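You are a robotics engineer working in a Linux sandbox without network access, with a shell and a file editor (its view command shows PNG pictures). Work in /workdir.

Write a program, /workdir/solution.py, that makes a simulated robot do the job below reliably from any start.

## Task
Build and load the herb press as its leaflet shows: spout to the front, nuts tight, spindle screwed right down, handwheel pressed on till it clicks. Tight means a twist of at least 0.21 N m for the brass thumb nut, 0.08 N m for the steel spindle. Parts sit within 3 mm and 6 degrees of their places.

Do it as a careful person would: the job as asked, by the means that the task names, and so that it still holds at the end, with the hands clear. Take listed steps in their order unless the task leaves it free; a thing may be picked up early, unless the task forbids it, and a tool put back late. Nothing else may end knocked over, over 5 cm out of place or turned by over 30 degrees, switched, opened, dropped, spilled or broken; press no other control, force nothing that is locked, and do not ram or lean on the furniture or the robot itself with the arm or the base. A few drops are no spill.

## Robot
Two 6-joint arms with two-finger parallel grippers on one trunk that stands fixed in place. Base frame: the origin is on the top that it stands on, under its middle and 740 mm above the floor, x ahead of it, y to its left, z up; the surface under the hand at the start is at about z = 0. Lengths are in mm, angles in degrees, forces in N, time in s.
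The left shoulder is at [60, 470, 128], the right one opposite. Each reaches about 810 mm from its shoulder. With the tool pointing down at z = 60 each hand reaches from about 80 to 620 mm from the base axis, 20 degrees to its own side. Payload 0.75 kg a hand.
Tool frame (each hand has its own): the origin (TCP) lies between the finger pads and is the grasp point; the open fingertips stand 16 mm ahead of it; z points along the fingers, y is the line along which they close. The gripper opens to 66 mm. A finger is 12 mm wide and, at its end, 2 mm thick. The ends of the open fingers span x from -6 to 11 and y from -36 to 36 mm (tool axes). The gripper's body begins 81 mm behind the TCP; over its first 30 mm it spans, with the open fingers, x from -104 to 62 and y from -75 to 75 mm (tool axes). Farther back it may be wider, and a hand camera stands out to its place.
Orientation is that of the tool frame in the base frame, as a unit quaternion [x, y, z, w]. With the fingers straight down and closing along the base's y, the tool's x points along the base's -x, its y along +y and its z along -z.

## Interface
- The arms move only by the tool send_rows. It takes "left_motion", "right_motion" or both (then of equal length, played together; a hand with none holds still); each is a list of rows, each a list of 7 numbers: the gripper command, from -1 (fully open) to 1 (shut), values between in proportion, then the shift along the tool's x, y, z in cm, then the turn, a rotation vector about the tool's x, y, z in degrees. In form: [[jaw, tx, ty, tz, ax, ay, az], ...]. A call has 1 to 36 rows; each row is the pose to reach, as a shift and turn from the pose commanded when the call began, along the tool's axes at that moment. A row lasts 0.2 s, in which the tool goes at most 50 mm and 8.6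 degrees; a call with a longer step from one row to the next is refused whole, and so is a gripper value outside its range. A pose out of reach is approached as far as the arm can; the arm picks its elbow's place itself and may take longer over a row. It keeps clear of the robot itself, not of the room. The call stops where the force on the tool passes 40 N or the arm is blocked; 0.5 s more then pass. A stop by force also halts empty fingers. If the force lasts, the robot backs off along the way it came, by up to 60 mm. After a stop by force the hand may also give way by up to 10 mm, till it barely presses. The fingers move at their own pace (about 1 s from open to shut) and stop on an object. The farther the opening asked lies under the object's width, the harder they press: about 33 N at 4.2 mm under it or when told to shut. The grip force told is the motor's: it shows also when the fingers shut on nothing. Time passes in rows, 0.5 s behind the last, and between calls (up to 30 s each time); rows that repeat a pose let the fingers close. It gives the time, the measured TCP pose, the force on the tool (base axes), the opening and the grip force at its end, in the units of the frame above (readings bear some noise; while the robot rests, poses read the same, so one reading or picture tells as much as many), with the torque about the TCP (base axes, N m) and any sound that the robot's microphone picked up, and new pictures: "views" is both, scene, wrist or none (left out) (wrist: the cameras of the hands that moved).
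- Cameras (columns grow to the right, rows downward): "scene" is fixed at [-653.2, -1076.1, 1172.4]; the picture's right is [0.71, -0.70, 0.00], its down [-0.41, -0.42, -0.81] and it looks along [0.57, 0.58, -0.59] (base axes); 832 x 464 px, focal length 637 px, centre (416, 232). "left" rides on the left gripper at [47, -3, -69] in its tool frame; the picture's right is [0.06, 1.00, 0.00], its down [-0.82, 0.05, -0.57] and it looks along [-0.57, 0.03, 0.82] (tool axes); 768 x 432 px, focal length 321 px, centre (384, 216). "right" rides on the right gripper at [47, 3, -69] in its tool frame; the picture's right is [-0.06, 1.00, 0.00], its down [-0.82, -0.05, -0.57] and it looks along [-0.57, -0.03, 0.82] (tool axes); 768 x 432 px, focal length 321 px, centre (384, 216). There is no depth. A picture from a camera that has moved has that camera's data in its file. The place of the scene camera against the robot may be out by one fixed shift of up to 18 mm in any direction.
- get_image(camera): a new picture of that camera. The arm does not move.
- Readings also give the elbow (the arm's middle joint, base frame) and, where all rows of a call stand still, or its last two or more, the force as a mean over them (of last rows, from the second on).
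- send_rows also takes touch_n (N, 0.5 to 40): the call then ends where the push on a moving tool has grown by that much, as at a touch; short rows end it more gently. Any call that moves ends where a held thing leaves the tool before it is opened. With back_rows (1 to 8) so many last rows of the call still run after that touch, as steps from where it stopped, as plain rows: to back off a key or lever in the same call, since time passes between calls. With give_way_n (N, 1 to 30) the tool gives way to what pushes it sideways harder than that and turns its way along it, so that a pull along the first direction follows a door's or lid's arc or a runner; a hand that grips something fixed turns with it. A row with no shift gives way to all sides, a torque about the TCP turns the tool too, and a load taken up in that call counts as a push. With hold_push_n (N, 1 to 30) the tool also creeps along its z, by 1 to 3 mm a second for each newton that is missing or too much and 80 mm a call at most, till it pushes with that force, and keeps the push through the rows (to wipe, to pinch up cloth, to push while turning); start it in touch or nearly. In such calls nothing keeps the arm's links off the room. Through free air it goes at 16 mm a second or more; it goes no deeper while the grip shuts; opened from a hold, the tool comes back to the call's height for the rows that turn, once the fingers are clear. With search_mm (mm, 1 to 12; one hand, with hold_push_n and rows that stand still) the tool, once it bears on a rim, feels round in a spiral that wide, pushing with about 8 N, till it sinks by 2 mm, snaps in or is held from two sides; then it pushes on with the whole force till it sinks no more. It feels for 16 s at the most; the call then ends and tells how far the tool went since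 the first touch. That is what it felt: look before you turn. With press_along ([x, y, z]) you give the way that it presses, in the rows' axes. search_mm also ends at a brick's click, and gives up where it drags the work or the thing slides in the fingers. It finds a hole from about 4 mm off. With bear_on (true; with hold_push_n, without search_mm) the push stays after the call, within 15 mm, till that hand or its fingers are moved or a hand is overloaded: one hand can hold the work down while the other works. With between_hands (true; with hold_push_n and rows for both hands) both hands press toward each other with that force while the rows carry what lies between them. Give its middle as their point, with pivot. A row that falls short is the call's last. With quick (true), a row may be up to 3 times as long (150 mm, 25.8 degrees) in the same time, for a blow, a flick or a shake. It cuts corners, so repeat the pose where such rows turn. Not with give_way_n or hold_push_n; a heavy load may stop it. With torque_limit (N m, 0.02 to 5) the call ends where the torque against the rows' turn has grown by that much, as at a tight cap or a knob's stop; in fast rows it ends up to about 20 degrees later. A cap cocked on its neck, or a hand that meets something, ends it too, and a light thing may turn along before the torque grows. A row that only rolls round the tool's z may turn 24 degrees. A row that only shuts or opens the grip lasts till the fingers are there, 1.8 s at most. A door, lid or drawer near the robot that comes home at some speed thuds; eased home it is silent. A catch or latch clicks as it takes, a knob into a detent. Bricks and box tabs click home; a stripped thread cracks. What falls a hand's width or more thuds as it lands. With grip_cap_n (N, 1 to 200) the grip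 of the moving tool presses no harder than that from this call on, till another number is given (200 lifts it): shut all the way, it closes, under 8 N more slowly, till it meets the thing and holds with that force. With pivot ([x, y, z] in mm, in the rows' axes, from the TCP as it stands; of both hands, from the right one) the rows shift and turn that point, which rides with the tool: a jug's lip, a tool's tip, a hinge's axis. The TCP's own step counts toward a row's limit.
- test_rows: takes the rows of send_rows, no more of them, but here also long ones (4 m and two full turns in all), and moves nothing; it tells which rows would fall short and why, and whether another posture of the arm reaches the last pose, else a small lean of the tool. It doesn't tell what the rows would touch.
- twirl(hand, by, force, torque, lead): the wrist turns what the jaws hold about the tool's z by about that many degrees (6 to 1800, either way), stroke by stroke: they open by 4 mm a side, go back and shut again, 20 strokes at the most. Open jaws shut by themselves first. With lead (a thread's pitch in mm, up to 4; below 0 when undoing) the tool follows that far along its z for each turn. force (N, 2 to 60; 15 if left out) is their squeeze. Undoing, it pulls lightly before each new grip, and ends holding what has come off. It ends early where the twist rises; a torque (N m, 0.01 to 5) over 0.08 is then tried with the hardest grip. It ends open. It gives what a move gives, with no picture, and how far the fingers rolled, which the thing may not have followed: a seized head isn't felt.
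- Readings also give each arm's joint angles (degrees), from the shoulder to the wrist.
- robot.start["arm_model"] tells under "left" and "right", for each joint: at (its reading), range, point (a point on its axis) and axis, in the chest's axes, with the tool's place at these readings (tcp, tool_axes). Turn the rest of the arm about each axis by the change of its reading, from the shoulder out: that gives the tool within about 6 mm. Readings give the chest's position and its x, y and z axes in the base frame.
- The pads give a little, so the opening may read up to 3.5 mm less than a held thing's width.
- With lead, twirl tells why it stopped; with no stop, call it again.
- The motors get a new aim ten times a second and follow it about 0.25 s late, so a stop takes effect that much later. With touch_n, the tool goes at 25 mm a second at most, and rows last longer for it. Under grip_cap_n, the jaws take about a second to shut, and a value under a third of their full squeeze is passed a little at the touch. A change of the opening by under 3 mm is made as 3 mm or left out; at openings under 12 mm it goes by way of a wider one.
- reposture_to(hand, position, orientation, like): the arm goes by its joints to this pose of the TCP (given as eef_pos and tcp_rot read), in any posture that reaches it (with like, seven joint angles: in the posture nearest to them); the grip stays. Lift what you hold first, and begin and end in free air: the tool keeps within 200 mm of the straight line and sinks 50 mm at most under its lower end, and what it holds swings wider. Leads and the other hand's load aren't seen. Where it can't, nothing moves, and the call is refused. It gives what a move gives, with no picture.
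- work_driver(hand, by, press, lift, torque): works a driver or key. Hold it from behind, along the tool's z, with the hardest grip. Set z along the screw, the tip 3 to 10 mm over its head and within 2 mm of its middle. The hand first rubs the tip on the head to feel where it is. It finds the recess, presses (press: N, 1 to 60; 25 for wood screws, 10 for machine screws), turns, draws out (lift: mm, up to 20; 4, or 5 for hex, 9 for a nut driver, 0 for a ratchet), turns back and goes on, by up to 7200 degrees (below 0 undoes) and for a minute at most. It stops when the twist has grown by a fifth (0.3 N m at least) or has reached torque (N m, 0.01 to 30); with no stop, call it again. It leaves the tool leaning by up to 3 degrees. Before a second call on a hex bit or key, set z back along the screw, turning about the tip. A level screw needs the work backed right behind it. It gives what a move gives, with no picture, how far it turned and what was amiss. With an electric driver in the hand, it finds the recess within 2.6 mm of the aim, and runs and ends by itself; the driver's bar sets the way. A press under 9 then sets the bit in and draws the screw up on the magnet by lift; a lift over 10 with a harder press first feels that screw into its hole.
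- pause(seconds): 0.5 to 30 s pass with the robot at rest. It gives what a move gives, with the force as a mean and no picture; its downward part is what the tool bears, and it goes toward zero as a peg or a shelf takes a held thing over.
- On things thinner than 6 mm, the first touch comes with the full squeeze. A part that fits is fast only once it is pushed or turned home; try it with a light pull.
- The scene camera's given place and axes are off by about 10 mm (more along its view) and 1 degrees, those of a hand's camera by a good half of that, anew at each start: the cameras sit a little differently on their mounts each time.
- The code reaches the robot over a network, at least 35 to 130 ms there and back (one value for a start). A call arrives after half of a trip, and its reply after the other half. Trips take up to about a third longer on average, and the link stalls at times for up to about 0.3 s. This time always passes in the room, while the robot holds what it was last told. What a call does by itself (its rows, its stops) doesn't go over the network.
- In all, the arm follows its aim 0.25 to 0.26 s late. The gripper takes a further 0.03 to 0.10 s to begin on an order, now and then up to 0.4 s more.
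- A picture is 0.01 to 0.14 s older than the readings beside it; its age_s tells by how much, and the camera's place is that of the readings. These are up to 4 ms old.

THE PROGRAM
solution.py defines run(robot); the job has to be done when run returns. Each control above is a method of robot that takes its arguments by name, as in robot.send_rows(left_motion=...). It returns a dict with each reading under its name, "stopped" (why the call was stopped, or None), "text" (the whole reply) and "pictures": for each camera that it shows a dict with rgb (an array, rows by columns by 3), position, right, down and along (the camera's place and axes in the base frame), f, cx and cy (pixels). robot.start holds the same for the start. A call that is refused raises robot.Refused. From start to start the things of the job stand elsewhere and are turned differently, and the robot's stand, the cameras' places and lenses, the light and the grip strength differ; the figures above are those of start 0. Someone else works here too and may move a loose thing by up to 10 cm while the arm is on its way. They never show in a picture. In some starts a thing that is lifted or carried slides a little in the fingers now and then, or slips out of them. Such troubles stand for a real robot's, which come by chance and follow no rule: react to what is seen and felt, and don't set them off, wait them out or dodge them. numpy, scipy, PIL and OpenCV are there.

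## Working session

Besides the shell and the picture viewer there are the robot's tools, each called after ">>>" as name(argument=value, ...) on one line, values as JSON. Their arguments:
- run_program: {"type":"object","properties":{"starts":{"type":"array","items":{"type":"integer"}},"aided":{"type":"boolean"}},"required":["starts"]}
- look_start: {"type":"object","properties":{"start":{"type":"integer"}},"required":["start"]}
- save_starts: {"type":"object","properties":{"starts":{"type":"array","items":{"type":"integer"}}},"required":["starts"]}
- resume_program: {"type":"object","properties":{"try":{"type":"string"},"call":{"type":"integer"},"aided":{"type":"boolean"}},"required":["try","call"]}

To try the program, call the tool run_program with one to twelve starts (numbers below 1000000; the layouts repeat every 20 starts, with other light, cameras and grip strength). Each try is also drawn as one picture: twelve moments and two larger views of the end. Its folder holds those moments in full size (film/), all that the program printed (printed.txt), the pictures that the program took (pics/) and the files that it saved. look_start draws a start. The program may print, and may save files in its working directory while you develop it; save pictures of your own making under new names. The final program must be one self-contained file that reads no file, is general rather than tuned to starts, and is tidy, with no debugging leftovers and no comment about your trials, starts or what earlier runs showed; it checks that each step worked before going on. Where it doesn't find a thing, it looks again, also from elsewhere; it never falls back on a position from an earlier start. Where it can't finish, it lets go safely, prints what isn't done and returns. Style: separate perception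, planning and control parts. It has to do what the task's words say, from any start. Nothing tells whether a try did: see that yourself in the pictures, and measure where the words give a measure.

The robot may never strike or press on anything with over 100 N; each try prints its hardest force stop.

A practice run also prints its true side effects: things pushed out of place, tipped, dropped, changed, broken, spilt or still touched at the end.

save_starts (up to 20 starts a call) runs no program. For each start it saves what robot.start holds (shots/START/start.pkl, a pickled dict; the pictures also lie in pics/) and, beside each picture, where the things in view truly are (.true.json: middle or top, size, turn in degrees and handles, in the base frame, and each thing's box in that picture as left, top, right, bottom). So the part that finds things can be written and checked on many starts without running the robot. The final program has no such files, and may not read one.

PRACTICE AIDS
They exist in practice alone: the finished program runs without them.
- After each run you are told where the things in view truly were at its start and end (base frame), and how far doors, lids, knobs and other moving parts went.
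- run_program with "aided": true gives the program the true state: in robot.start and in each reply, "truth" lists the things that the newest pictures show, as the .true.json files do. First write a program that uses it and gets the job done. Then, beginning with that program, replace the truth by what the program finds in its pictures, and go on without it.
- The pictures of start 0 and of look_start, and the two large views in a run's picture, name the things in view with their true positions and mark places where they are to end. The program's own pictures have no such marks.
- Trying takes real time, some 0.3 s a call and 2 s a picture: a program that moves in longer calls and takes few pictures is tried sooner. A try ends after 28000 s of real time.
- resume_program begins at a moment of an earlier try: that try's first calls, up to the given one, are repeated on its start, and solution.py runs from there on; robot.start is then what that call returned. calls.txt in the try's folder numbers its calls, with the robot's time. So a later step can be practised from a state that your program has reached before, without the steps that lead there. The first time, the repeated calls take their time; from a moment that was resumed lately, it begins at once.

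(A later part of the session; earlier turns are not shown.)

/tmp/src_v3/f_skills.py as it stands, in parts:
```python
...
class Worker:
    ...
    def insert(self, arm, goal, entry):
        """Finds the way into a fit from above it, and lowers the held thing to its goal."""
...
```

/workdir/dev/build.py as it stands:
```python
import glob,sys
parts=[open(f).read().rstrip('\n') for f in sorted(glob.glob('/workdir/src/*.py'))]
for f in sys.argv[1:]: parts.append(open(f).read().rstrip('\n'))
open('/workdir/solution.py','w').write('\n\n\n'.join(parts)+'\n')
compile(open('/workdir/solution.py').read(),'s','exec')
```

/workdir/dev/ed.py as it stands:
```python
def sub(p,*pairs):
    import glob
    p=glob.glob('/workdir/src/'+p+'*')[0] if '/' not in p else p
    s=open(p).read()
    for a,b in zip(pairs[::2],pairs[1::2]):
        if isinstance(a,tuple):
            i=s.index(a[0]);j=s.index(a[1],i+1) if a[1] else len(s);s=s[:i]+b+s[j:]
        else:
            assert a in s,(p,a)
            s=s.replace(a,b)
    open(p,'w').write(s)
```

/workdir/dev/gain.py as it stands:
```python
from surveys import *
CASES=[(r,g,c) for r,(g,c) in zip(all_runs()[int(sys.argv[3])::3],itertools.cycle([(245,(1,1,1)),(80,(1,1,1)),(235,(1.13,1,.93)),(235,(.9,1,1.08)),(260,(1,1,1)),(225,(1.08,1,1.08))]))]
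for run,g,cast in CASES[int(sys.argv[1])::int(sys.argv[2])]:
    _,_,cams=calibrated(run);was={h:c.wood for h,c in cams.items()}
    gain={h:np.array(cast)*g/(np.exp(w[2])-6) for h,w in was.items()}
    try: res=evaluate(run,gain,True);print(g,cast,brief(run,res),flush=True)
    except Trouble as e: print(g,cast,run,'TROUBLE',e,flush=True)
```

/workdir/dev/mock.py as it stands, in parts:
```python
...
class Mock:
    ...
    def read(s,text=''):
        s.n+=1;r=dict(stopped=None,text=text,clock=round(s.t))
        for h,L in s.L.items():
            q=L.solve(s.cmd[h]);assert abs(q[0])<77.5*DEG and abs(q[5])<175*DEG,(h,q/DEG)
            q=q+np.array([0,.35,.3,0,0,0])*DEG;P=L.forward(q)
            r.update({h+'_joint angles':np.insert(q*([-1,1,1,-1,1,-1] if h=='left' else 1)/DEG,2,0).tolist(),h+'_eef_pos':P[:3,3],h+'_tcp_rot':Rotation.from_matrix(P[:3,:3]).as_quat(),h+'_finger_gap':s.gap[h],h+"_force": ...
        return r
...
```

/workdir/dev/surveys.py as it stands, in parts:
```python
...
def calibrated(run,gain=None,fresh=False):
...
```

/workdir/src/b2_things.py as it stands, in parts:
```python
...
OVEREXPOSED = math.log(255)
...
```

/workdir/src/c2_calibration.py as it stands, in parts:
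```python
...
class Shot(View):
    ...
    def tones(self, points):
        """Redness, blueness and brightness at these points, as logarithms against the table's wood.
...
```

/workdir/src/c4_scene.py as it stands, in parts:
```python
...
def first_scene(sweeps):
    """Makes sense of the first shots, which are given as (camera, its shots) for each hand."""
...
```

```bash
cd /workdir && cat > dev/t9.py <<'EOF'
from surveys import *
G=first_scene.__globals__
for run,g,cast in (('032_start7',235,(1.13,1,.93)),('050_start2009',235,(1.13,1,.93)),('056_start19012',235,(1.13,1,.93)),('054_start7000',260,(1,1,1)),('034_start28',260,(1,1,1)),('057_start31000',260,(1,1,1)),('058_start43004',280,(1,1,1)),('058_start46003',235,(.9,1,1.08)),('058_start46003',150,(1,1,1))):
    _,_,cams=calibrated(run);was={h:c.wood for h,c in cams.items()}
    gain={h:np.array(cast)*g/(np.exp(w[2])-6) for h,w in was.items()}
    _,_,cams=calibrated(run,gain)
    print(run,g,cast,*[f'{h} want {was[h][:2]+np.log(cast)[[0,2]]} {np.log(g+6):.2f} got {c.wood}' for h,c in cams.items()])
EOF
timeout 500 python3 dev/t9.py; grep -n "def learn_wood" -A12 src/c3_finding.py
```

```text
032_start7 235 (1.13, 1, 0.93) left want [ 0.27 -0.39] 5.48 got [ 0.06 -0.39  5.51] right want [ 0.28 -0.39] 5.48 got [ 0.07 -0.39  5.49]
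050_start2009 235 (1.13, 1, 0.93) left want [ 0.3  -0.42] 5.48 got [ 0.07 -0.42  5.5 ] right want [ 0.3  -0.43] 5.48 got [ 0.07 -0.43  5.5 ]
056_start19012 235 (1.13, 1, 0.93) left want [ 0.3  -0.38] 5.48 got [ 0.07 -0.37  5.5 ] right want [ 0.28 -0.37] 5.48 got [ 0.07 -0.37  5.49]
054_start7000 260 (1, 1, 1) left want [ 0.21 -0.35] 5.58 got [ 0.   -0.33  5.56] right want [ 0.2  -0.35] 5.58 got [ 0.   -0.33  5.56]
034_start28 260 (1, 1, 1) left want [ 0.09 -0.21] 5.58 got [ 0.09 -0.22  5.56] right want [ 0.14 -0.22] 5.58 got [ 0.15 -0.23  5.56]
057_start31000 260 (1, 1, 1) left want [ 0.12 -0.23] 5.58 got [ 0.12 -0.25  5.56] right want [ 0.11 -0.24] 5.58 got [ 0.11 -0.25  5.56]
058_start43004 280 (1, 1, 1) left want [ 0.08 -0.22] 5.66 got [ 0.08 -0.22  5.56] right want [ 0.1  -0.22] 5.66 got [ 0.09 -0.19  5.56]
058_start46003 235 (0.9, 1, 1.08) left want [ 0.03 -0.21] 5.48 got [ 0.04 -0.22  5.48] right want [ 0.06 -0.2 ] 5.48 got [ 0.07 -0.22  5.48]
058_start46003 150 (1, 1, 1) left want [ 0.14 -0.28] 5.05 got [ 0.14 -0.28  5.05] right want [ 0.16 -0.28] 5.05 got [ 0.16 -0.28  5.04]
46:def learn_wood(camera, shots):
47-    """Takes the commonest colour on the table's plane as that of its wood; the hue where it isn't overexposed."""
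48-    camera.wood = np.zeros(3)
49-    points = level_grid((100, -400), (500, 400), 10, 0).reshape(-1, 3)
50-    tones = np.vstack([shot.tones(points[shot.sees(points)]) for shot in shots])
51-    for _ in range(3):
52-        wood = np.median(tones, axis=0)
53-        tones = tones[np.linalg.norm((tones - wood) * [1, 1, 0.3], axis=1) < 0.2]
54-    red = tones[:, 0] + tones[:, 2]
55-    camera.wood = np.r_[np.median(tones[red <= max(OVEREXPOSED, np.quantile(red, 0.05)), :2], axis=0), wood[2]]
56-
57-
58-def blue_plate(shots):
```

```bash
cd /workdir && python3 - <<'EOF'
import sys
sys.path.insert(0,'dev')
from ed import sub
sub('c3_','''        tones = tones[np.linalg.norm((tones - wood) * [1, 1, 0.3], axis=1) < 0.2]
    red = tones[:, 0] + tones[:, 2]
    camera.wood = np.r_[np.median(tones[red <= max(OVEREXPOSED, np.quantile(red, 0.05)), :2], axis=0), wood[2]]
''','''        tones = tones[np.all(np.abs(tones - wood) < (0.3, 0.14, 0.42), axis=1)]
    red = tones[:, 0] + tones[:, 2]
    clear = tones[np.argsort(red)[:max((red < OVEREXPOSED).sum(), 20)]]
    camera.wood = np.r_[np.median(clear[:, :2], axis=0), wood[2]]
''')
EOF
timeout 200 python3 dev/t9.py; (timeout 500 python3 dev/gain.py 0 2 1 > /tmp/n0 2>&1 & timeout 500 python3 dev/gain.py 1 2 1 > /tmp/n1 2>&1; wait); cat /tmp/n0 /tmp/n1 | sort
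```

```text
032_start7 235 (1.13, 1, 0.93) left want [ 0.27 -0.39] 5.48 got [ 0.29 -0.41  5.48] right want [ 0.28 -0.39] 5.48 got [ 0.28 -0.39  5.48]
050_start2009 235 (1.13, 1, 0.93) left want [ 0.3  -0.42] 5.48 got [ 0.31 -0.43  5.48] right want [ 0.3  -0.43] 5.48 got [ 0.31 -0.44  5.48]
056_start19012 235 (1.13, 1, 0.93) left want [ 0.3  -0.38] 5.48 got [ 0.3  -0.39  5.48] right want [ 0.28 -0.37] 5.48 got [ 0.28 -0.39  5.48]
054_start7000 260 (1, 1, 1) left want [ 0.21 -0.35] 5.58 got [ 0.22 -0.37  5.56] right want [ 0.2  -0.35] 5.58 got [ 0.21 -0.35  5.56]
034_start28 260 (1, 1, 1) left want [ 0.09 -0.21] 5.58 got [ 0.09 -0.23  5.56] right want [ 0.14 -0.22] 5.58 got [ 0.15 -0.23  5.56]
057_start31000 260 (1, 1, 1) left want [ 0.12 -0.23] 5.58 got [ 0.13 -0.25  5.56] right want [ 0.11 -0.24] 5.58 got [ 0.11 -0.25  5.56]
058_start43004 280 (1, 1, 1) left want [ 0.08 -0.22] 5.66 got [ 0.1  -0.24  5.56] right want [ 0.1  -0.22] 5.66 got [ 0.1  -0.21  5.56]
058_start46003 235 (0.9, 1, 1.08) left want [ 0.03 -0.21] 5.48 got [ 0.04 -0.22  5.48] right want [ 0.06 -0.2 ] 5.48 got [ 0.07 -0.22  5.48]
058_start46003 150 (1, 1, 1) left want [ 0.14 -0.28] 5.05 got [ 0.14 -0.28  5.05] right want [ 0.16 -0.28] 5.05 got [ 0.16 -0.28  5.05]
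225 (1.08, 1, 1.08) 045_start18 cylinder 0.42 rival 0.00
225 (1.08, 1, 1.08) 055_start11011 
225 (1.08, 1, 1.08) 057_start34004 spindle 0.39 rival 0.27
235 (0.9, 1, 1.08) 033_start20 
235 (0.9, 1, 1.08) 053_start24 spindle 0.35 LOST rival 0.25
235 (0.9, 1, 1.08) 056_start22015 
235 (0.9, 1, 1.08) 058_start46003 
235 (1.13, 1, 0.93) 032_start7 cylinder 0.38 LOST rival 0.00
235 (1.13, 1, 0.93) 050_start2009 
235 (1.13, 1, 0.93) 056_start19012 
235 (1.13, 1, 0.93) 058_start43004 spindle 0.37 LOST rival 0.25
245 (1, 1, 1) 040_start13 
245 (1, 1, 1) 046_start11 cylinder 0.42 rival 0.00
245 (1, 1, 1) 055_start14002 cylinder 0.40 rival 0.00
245 (1, 1, 1) 057_start37010 spindle 0.31 LOST rival 0.20
260 (1, 1, 1) 034_start28 pan 0.30 LOST rival 0.00
260 (1, 1, 1) 054_start7000 
260 (1, 1, 1) 057_start31000 pan 0.33 LOST rival 0.00
260 (1, 1, 1) 058_start49016 
80 (1, 1, 1) 032_start3 
80 (1, 1, 1) 049_start16 cylinder 0.40 rival 0.00
80 (1, 1, 1) 056_start16006 cylinder 0.39 rival 0.05
80 (1, 1, 1) 057_start40015 spindle 0.37 LOST rival 0.20
```

```bash
cd /workdir && python3 dev/build.py && python3 dev/lint.py; wc -l solution.py; cp solution.py /tmp/solution_v4.py; rm -rf /tmp/src_v4; cp -r src /tmp/src_v4; python3 -c "import ast;ast.parse(open('solution.py').read())"; ls
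```

```text
local __init__ cells
local __init__ cells
comment 20 # Geometry
comment 287 # Models: the robot
comment 334 # The gripper behind its fingers, in the tool frame: rail, camera, the housing opposite it, and wrist.
comment 338 # The robot's fixed parts: the post between the arms, and the foot of each arm.
comment 397 # Models: the press and its parts (each with its origin at the middle of its underside)
comment 570 # Ranges of redness, blueness and brightness, as logarithms against the table's wood.
comment 676 # Perception: fitting shapes to the edges in a picture
comment 890 # Perception: where a hand truly is
comment 1065 # Perception: finding the press, the parts and the bare table
long 1367 121 """What a match of a part is worth at a point: leaflets show
comment 1373 # Perception: keeping track of the scene
comment 1520 # Planning: which hand takes a part, how, and along which way
comment 1779 # Control: moving a soft arm with friction in its joints
comment 1801     # ---- readings
comment 1835     # ---- the motors' aim
comment 1915     # ---- moves
comment 2034 # Control: picking, inserting, screwing and pressing
comment 2056     # ---- getting about
comment 2091     # ---- finding things
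comment 2178     # ---- picking
comment 2237     # ---- placing
comment 2354     # ---- screwing and pressing
comment 2430 # The job
2538
2537 solution.py
dev
pics
runs
scenes
shots
solution.py
src
start0
tab.py
```

```bash
cd /workdir && sed -n 1340,1372p solution.py
```

```text
    def _large_patches(self, cells):
        labels, _ = ndimage.label(cells)
        return ndimage.binary_dilation(cells & (np.bincount(labels.ravel())[labels] * self.STEP ** 2 > 5000))

    def _find_leaflets(self, clutter, pale):
        """The large, pale patches of clutter: leaflets that lean away from the robot."""
        labels, count = ndimage.label(clutter)
        found = [label for label in range(1, count + 1)
                 if (labels == label).any(axis=1).sum() * self.STEP > 130 and pale[labels == label].mean() > 0.3]
        return ndimage.binary_dilation(np.isin(labels, found))

    def _outer_points(self):
        height = self.height[::2, ::2]
        lowest = ndimage.minimum_filter(height, 3)
        return np.array([(x, y, z) for (x, y, _), low, high in
                         zip(self.points[::2, ::2][height > 0], lowest[height > 0], height[height > 0])
                         for z in np.arange(high, low - 1e-3, -14)]).reshape(-1, 3)

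    def _cell(self, point):
        cell = np.round((point[:2] - TABLE_LOW) / self.STEP).astype(int)
        return tuple(np.clip(cell, 0, np.array(self.room.shape) - 1))

    def room_at(self, point):
        """The distance from a point to the nearest place that isn't plain table."""
        return self.room[self._cell(point)]

    def trust_at(self, point):
        """What a match of a part is worth at a point: leaflets show such parts, and foreign things may resemble them."""
        cell = self._cell(point)
        return 0.5 if self.leaflets[cell] and self.height[cell] > 35 else 0.7 if self.foreign[cell] else 1.0


# ======================================================================================
```

```bash
cd /workdir; ls runs | tail -5
```

```text
058_start46003
058_start47008
058_start48010
058_start49016
058_start50019
```

```bash
cd /workdir && python3 - <<'E'
import sys
sys.path.insert(0,'dev')
from ed import sub
sub('c3_', '"""What a match of a part is worth at a point: leaflets show such parts, and foreign things may resemble them."""', '"""What a part\'s match is worth at a point: leaflets show such parts, and foreign things may resemble them."""')
E
python3 dev/build.py && python3 dev/lint.py | grep -v '^comment'; cp solution.py /tmp/solution_v4.py; rm -rf /tmp/src_v4; cp -r src /tmp/src_v4
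```

```text
local __init__ cells
local __init__ cells
2538
```

>>> run_program(starts=[44000,43004,51005,52007,53009,54011])

```text
start 44000: the program ran to its end; ended at 1134 s after 717 calls; force stops 0; side effects: none; picture: runs/066_start44000/film.png
truly, at the start (base frame, mm): drip pan middle [142.0, -177.0, 10.0], turned -128.0 degrees; brass sieve middle [348.0, 334.0, 27.0], turned -92.0 degrees; perforated cylinder middle [261.0, -24.0, 30.0], turned 30.0 degrees; herb bag middle [474.0, 65.0, 10.0], turned 128.0 degrees; white divider middle [346.0, 254.0, 25.0], turned -92.0 degrees; herb bag middle [476.0, -361.0, 10.0], turned -87.0 degrees; steel ram middle [305.0, -103.0, 15.0], turned 4.0 degrees; black pillar middle [485.0, 330.0, 59.0], turned -92.0 degrees; black pillar middle [483.0, 273.0, 59.0], turned -92.0 degrees; blue crossbeam middle [406.0, -154.0, 9.0], turned -103.0 degrees; brass thumb nut middle [420.0, 339.0, 18.0], turned -92.0 degrees; brass thumb nut middle [419.0, 289.0, 18.0], turned -92.0 degrees; steel spindle middle [425.0, 235.0, 47.0], turned -92.0 degrees; red handwheel middle [176.0, 199.0, 9.0], turned 58.0 degrees; green sprayer middle [280.0, -405.0, 46.0], turned -59.0 degrees; wooden parts board middle [409.0, 287.0, 20.0], turned -92.0 degrees
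truly, at the end (base frame, mm): drip pan middle [340.0, 51.0, 24.0], turned -93.0 degrees; brass sieve middle [350.0, 50.0, 23.0], turned 163.0 degrees; perforated cylinder middle [350.0, 50.0, 53.0], turned 90.0 degrees; steel ram middle [350.0, 49.0, 83.0], turned 34.0 degrees; black pillar middle [349.0, 123.0, 63.0], turned -122.0 degrees; black pillar middle [350.0, -22.0, 63.0], turned -121.0 degrees; blue crossbeam middle [349.0, 49.0, 121.0], turned 90.0 degrees; brass thumb nut middle [350.0, 122.0, 137.0], turned -141.0 degrees; brass thumb nut middle [350.0, -22.0, 137.0], turned -81.0 degrees; steel spindle middle [349.0, 49.0, 137.0], turned -122.0 degrees; red handwheel middle [349.0, 49.0, 173.0], turned 58.0 degrees; green sprayer middle [280.0, -455.0, 46.0], turned -28.0 degrees; green sprayer middle [230.0, -455.0, 46.0], turned 65.0 degrees; green sprayer middle [280.0, -405.0, 46.0], turned -59.0 degrees; green sprayer middle [280.0, -505.0, 46.0], turned 3.0 degrees; green sprayer middle [230.0, -405.0, 46.0], turned 34.0 degrees
Trying again: the cylinder is not where it was.
The thumb nut is tightened to 0.38 N m.
The thumb nut is tightened to 0.36 N m.
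The spindle is tightened to 0.30 N m.
The handwheel has clicked home.
The press is built and loaded.

start 43004: the program ran to its end; ended at 1329 s after 838 calls; force stops 0; side effects: none; picture: runs/066_start43004/film.png
truly, at the start (base frame, mm): drip pan middle [245.0, -270.0, 10.0], turned -75.0 degrees; brass sieve middle [350.0, 254.0, 27.0], turned -91.0 degrees; perforated cylinder middle [475.0, -244.0, 30.0], turned 81.0 degrees; herb bag middle [473.0, -23.0, 10.0], turned -35.0 degrees; white divider middle [349.0, 174.0, 25.0], turned -91.0 degrees; herb bag middle [437.0, -384.0, 10.0], turned 149.0 degrees; steel ram middle [460.0, -170.0, 15.0], turned 88.0 degrees; black pillar middle [487.0, 252.0, 59.0], turned -91.0 degrees; black pillar middle [486.0, 195.0, 59.0], turned -91.0 degrees; blue crossbeam middle [156.0, -43.0, 9.0], turned -166.0 degrees; brass thumb nut middle [422.0, 260.0, 18.0], turned -91.0 degrees; brass thumb nut middle [421.0, 210.0, 18.0], turned -91.0 degrees; steel spindle middle [425.0, 103.0, 11.0], turned -86.0 degrees; red handwheel middle [230.0, 174.0, 9.0], turned -65.0 degrees; wooden parts board middle [411.0, 208.0, 20.0], turned -91.0 degrees; green sprayer middle [280.0, -505.0, 46.0], turned -59.0 degrees
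truly, at the end (base frame, mm): drip pan middle [340.0, -51.0, 24.0], turned -90.0 degrees; brass sieve middle [350.0, -50.0, 23.0], turned -166.0 degrees; perforated cylinder middle [350.0, -51.0, 53.0], turned 97.0 degrees; steel ram middle [350.0, -50.0, 83.0], turned -167.0 degrees; black pillar middle [349.0, 22.0, 63.0], turned -120.0 degrees; black pillar middle [349.0, -122.0, 63.0], turned -91.0 degrees; blue crossbeam middle [349.0, -50.0, 121.0], turned 90.0 degrees; brass thumb nut middle [350.0, 22.0, 137.0], turned -140.0 degrees; brass thumb nut middle [350.0, -122.0, 137.0], turned 175.0 degrees; steel spindle middle [349.0, -50.0, 137.0], turned -86.0 degrees; red handwheel middle [349.0, -50.0, 173.0], turned -35.0 degrees; green sprayer middle [280.0, -505.0, 46.0], turned -59.0 degrees; green sprayer middle [230.0, -505.0, 46.0], turned 34.0 degrees; green sprayer middle [280.0, -555.0, 46.0], turned -28.0 degrees; green sprayer middle [230.0, -555.0, 46.0], turned 65.0 degrees; white roller ball middle [245.0, 430.0, 19.0], turned 90.0 degrees
Trying again: the drip pan is not where it was.
The thumb nut is tightened to 0.36 N m.
The thumb nut is tightened to 0.34 N m.
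The spindle is tightened to 0.21 N m.
The handwheel has clicked home.
The press is built and loaded.

start 51005: the program ran to its end; ended at 533 s after 298 calls; force stops 0; side effects: none; picture: runs/066_start51005/film.png
truly, at the start (base frame, mm): drip pan middle [199.0, -193.0, 10.0], turned -20.0 degrees; brass sieve middle [331.0, 315.0, 27.0], turned -96.0 degrees; perforated cylinder middle [342.0, -210.0, 30.0], turned -147.0 degrees; herb bag middle [482.0, -35.0, 10.0], turned 118.0 degrees; white divider middle [322.0, 236.0, 25.0], turned -96.0 degrees; herb bag middle [408.0, -123.0, 10.0], turned 23.0 degrees; steel ram middle [472.0, -229.0, 15.0], turned -92.0 degrees; black pillar middle [467.0, 300.0, 59.0], turned -96.0 degrees; black pillar middle [461.0, 243.0, 59.0], turned -96.0 degrees; blue crossbeam middle [182.0, 73.0, 9.0], turned 126.0 degrees; brass thumb nut middle [403.0, 314.0, 18.0], turned -96.0 degrees; brass thumb nut middle [398.0, 264.0, 18.0], turned -96.0 degrees; steel spindle middle [400.0, 210.0, 47.0], turned -96.0 degrees; red handwheel middle [197.0, 285.0, 9.0], turned 57.0 degrees; wooden parts board middle [388.0, 263.0, 20.0], turned -96.0 degrees; green sprayer middle [280.0, -405.0, 46.0], turned -59.0 degrees
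truly, at the end (base frame, mm): drip pan middle [338.0, 50.0, 24.0], turned -90.0 degrees; brass sieve middle [257.0, 307.0, 10.0], turned -93.0 degrees; perforated cylinder middle [342.0, -210.0, 30.0], turned -147.0 degrees; herb bag middle [482.0, -35.0, 10.0], turned 118.0 degrees; white divider middle [322.0, 236.0, 25.0], turned -96.0 degrees; herb bag middle [408.0, -123.0, 10.0], turned 23.0 degrees; steel ram middle [472.0, -229.0, 15.0], turned -92.0 degrees; black pillar middle [467.0, 300.0, 59.0], turned -96.0 degrees; black pillar middle [461.0, 243.0, 59.0], turned -96.0 degrees; blue crossbeam middle [182.0, 73.0, 9.0], turned 126.0 degrees; brass thumb nut middle [403.0, 314.0, 18.0], turned -96.0 degrees; brass thumb nut middle [398.0, 264.0, 18.0], turned -96.0 degrees; steel spindle middle [400.0, 210.0, 47.0], turned -96.0 degrees; red handwheel middle [197.0, 285.0, 9.0], turned 57.0 degrees; green sprayer middle [280.0, -455.0, 46.0], turned -28.0 degrees; green sprayer middle [230.0, -455.0, 46.0], turned 65.0 degrees
Trying again: the sieve was missed by the fingers.
Trying again: the sieve was missed by the fingers.
Trying again: the sieve was missed by the fingers.
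Trying again: the sieve was missed by the fingers.
Trying again: the sieve was missed by the fingers.
Trying again: the sieve was missed by the fingers.
Trying again: the sieve was missed by the fingers.
Trying again: the sieve was missed by the fingers.
Trying again: the sieve was missed by the fingers.
Trying again: the sieve was missed by the fingers.
Trying again: the sieve was missed by the fingers.
Stopped: the sieve was missed by the fingers. Not done: sieve, cylinder, herb bag, divider, herb bag, ram, pillar, pillar, crossbeam, thumb nut, thumb nut, spindle, handwheel.

start 52007: the program ran to its end; ended at 1232 s after 784 calls; force stops 0; side effects: none; picture: runs/066_start52007/film.png
truly, at the start (base frame, mm): drip pan middle [284.0, -278.0, 10.0], turned -105.0 degrees; brass sieve middle [323.0, 272.0, 27.0], turned -88.0 degrees; perforated cylinder middle [432.0, -239.0, 30.0], turned -92.0 degrees; herb bag middle [463.0, 42.0, 10.0], turned 150.0 degrees; white divider middle [326.0, 192.0, 25.0], turned -88.0 degrees; herb bag middle [483.0, -365.0, 10.0], turned -111.0 degrees; steel ram middle [549.0, -258.0, 15.0], turned 149.0 degrees; black pillar middle [460.0, 276.0, 59.0], turned -88.0 degrees; black pillar middle [462.0, 219.0, 59.0], turned -88.0 degrees; blue crossbeam middle [167.0, -78.0, 9.0], turned 142.0 degrees; brass thumb nut middle [414.0, 283.0, 18.0], turned -145.0 degrees; brass thumb nut middle [397.0, 231.0, 18.0], turned -88.0 degrees; steel spindle middle [407.0, 177.0, 47.0], turned -88.0 degrees; red handwheel middle [119.0, 101.0, 9.0], turned 160.0 degrees; wooden parts board middle [387.0, 229.0, 20.0], turned -88.0 degrees; green sprayer middle [280.0, -505.0, 46.0], turned -59.0 degrees
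truly, at the end (base frame, mm): drip pan middle [339.0, -51.0, 24.0], turned -90.0 degrees; brass sieve middle [350.0, -51.0, 23.0], turned -88.0 degrees; perforated cylinder middle [350.0, -50.0, 53.0], turned -76.0 degrees; steel ram middle [351.0, -50.0, 83.0], turned 164.0 degrees; black pillar middle [350.0, -121.0, 63.0], turned -148.0 degrees; black pillar middle [350.0, 23.0, 63.0], turned -119.0 degrees; blue crossbeam middle [351.0, -50.0, 121.0], turned -90.0 degrees; brass thumb nut middle [350.0, 22.0, 137.0], turned 165.0 degrees; brass thumb nut middle [350.0, -122.0, 137.0], turned 134.0 degrees; steel spindle middle [351.0, -50.0, 137.0], turned -103.0 degrees; red handwheel middle [351.0, -50.0, 173.0], turned -141.0 degrees; green sprayer middle [280.0, -505.0, 46.0], turned -59.0 degrees; green sprayer middle [230.0, -505.0, 46.0], turned 34.0 degrees; green sprayer middle [280.0, -555.0, 46.0], turned -28.0 degrees; green sprayer middle [230.0, -555.0, 46.0], turned 65.0 degrees; white roller ball middle [245.0, 430.0, 19.0], turned 90.0 degrees
The thumb nut is tightened to 0.38 N m.
The thumb nut is tightened to 0.36 N m.
The spindle is tightened to 0.27 N m.
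The handwheel has clicked home.
The press is built and loaded.

start 53009: the program ran to its end; ended at 1108 s after 714 calls; force stops 0; side effects: none; picture: runs/066_start53009/film.png
truly, at the start (base frame, mm): drip pan middle [251.0, -168.0, 10.0], turned 88.0 degrees; brass sieve middle [298.0, 287.0, 27.0], turned -77.0 degrees; perforated cylinder middle [464.0, -146.0, 30.0], turned -18.0 degrees; herb bag middle [476.0, 39.0, 10.0], turned 80.0 degrees; white divider middle [315.0, 209.0, 25.0], turned -77.0 degrees; herb bag middle [410.0, -263.0, 10.0], turned -80.0 degrees; steel ram middle [380.0, -179.0, 15.0], turned -128.0 degrees; black pillar middle [431.0, 317.0, 59.0], turned -77.0 degrees; black pillar middle [444.0, 262.0, 59.0], turned -77.0 degrees; blue crossbeam middle [116.0, 2.0, 9.0], turned 112.0 degrees; brass thumb nut middle [361.0, 324.0, 18.0], turned -68.0 degrees; brass thumb nut middle [377.0, 261.0, 18.0], turned -77.0 degrees; steel spindle middle [397.0, 210.0, 47.0], turned -77.0 degrees; red handwheel middle [100.0, 161.0, 9.0], turned -36.0 degrees; wooden parts board middle [368.0, 257.0, 20.0], turned -77.0 degrees; green sprayer middle [280.0, -405.0, 46.0], turned -59.0 degrees
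truly, at the end (base frame, mm): drip pan middle [340.0, 49.0, 24.0], turned -90.0 degrees; brass sieve middle [350.0, 50.0, 23.0], turned -77.0 degrees; perforated cylinder middle [349.0, 50.0, 53.0], turned -139.0 degrees; steel ram middle [349.0, 49.0, 83.0], turned -129.0 degrees; black pillar middle [349.0, -22.0, 63.0], turned -106.0 degrees; black pillar middle [350.0, 123.0, 63.0], turned -93.0 degrees; blue crossbeam middle [349.0, 50.0, 121.0], turned 90.0 degrees; brass thumb nut middle [350.0, 122.0, 137.0], turned -117.0 degrees; brass thumb nut middle [350.0, -22.0, 137.0], turned -127.0 degrees; red handwheel middle [349.0, 50.0, 173.0], turned -21.0 degrees; green sprayer middle [280.0, -455.0, 46.0], turned -28.0 degrees; green sprayer middle [230.0, -455.0, 46.0], turned 65.0 degrees; green sprayer middle [280.0, -405.0, 46.0], turned -59.0 degrees; green sprayer middle [280.0, -505.0, 46.0], turned 3.0 degrees; green sprayer middle [230.0, -405.0, 46.0], turned 34.0 degrees; green sprayer middle [230.0, -505.0, 46.0], turned 96.0 degrees
Trying again: the drip pan is not where it was.
The thumb nut is tightened to 0.35 N m.
The thumb nut is tightened to 0.38 N m.
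The spindle is tightened to 0.36 N m.
The handwheel has clicked home.
The press is built and loaded.

start 54011: the program ran to its end; ended at 1157 s after 754 calls; force stops 0; side effects: none; picture: runs/066_start54011/film.png
truly, at the start (base frame, mm): drip pan middle [225.0, -193.0, 10.0], turned 175.0 degrees; brass sieve middle [327.0, 371.0, 27.0], turned -88.0 degrees; perforated cylinder middle [394.0, -164.0, 30.0], turned -42.0 degrees; herb bag middle [469.0, -71.0, 10.0], turned -167.0 degrees; white divider middle [330.0, 292.0, 25.0], turned -88.0 degrees; herb bag middle [362.0, -328.0, 10.0], turned -53.0 degrees; steel ram middle [474.0, -214.0, 15.0], turned 1.0 degrees; black pillar middle [464.0, 377.0, 59.0], turned -88.0 degrees; black pillar middle [466.0, 320.0, 59.0], turned -88.0 degrees; blue crossbeam middle [186.0, 62.0, 9.0], turned -69.0 degrees; brass thumb nut middle [399.0, 382.0, 18.0], turned -88.0 degrees; brass thumb nut middle [401.0, 332.0, 18.0], turned -88.0 degrees; steel spindle middle [411.0, 278.0, 47.0], turned -88.0 degrees; red handwheel middle [222.0, 220.0, 9.0], turned 133.0 degrees; green sprayer middle [280.0, -405.0, 46.0], turned -59.0 degrees; wooden parts board middle [391.0, 329.0, 20.0], turned -88.0 degrees
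truly, at the end (base frame, mm): drip pan middle [339.0, 50.0, 24.0], turned -92.0 degrees; brass sieve middle [350.0, 50.0, 23.0], turned 168.0 degrees; perforated cylinder middle [349.0, 50.0, 53.0], turned 93.0 degrees; steel ram middle [349.0, 49.0, 83.0], turned 1.0 degrees; black pillar middle [350.0, 122.0, 63.0], turned -133.0 degrees; black pillar middle [349.0, -22.0, 63.0], turned -134.0 degrees; blue crossbeam middle [350.0, 51.0, 121.0], turned -90.0 degrees; brass thumb nut middle [350.0, -22.0, 137.0], turned 178.0 degrees; brass thumb nut middle [350.0, 122.0, 137.0], turned -141.0 degrees; steel spindle middle [350.0, 51.0, 137.0], turned -118.0 degrees; red handwheel middle [350.0, 51.0, 173.0], turned 133.0 degrees; green sprayer middle [280.0, -455.0, 46.0], turned -28.0 degrees; green sprayer middle [230.0, -455.0, 46.0], turned 65.0 degrees; green sprayer middle [280.0, -405.0, 46.0], turned -59.0 degrees; green sprayer middle [230.0, -405.0, 46.0], turned 34.0 degrees; green sprayer middle [280.0, -505.0, 46.0], turned 3.0 degrees
Trying again: the thumb nut is not where it was.
The thumb nut is tightened to 0.38 N m.
The thumb nut is tightened to 0.35 N m.
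The spindle is tightened to 0.24 N m.
The handwheel has clicked home.
The press is built and loaded.
```

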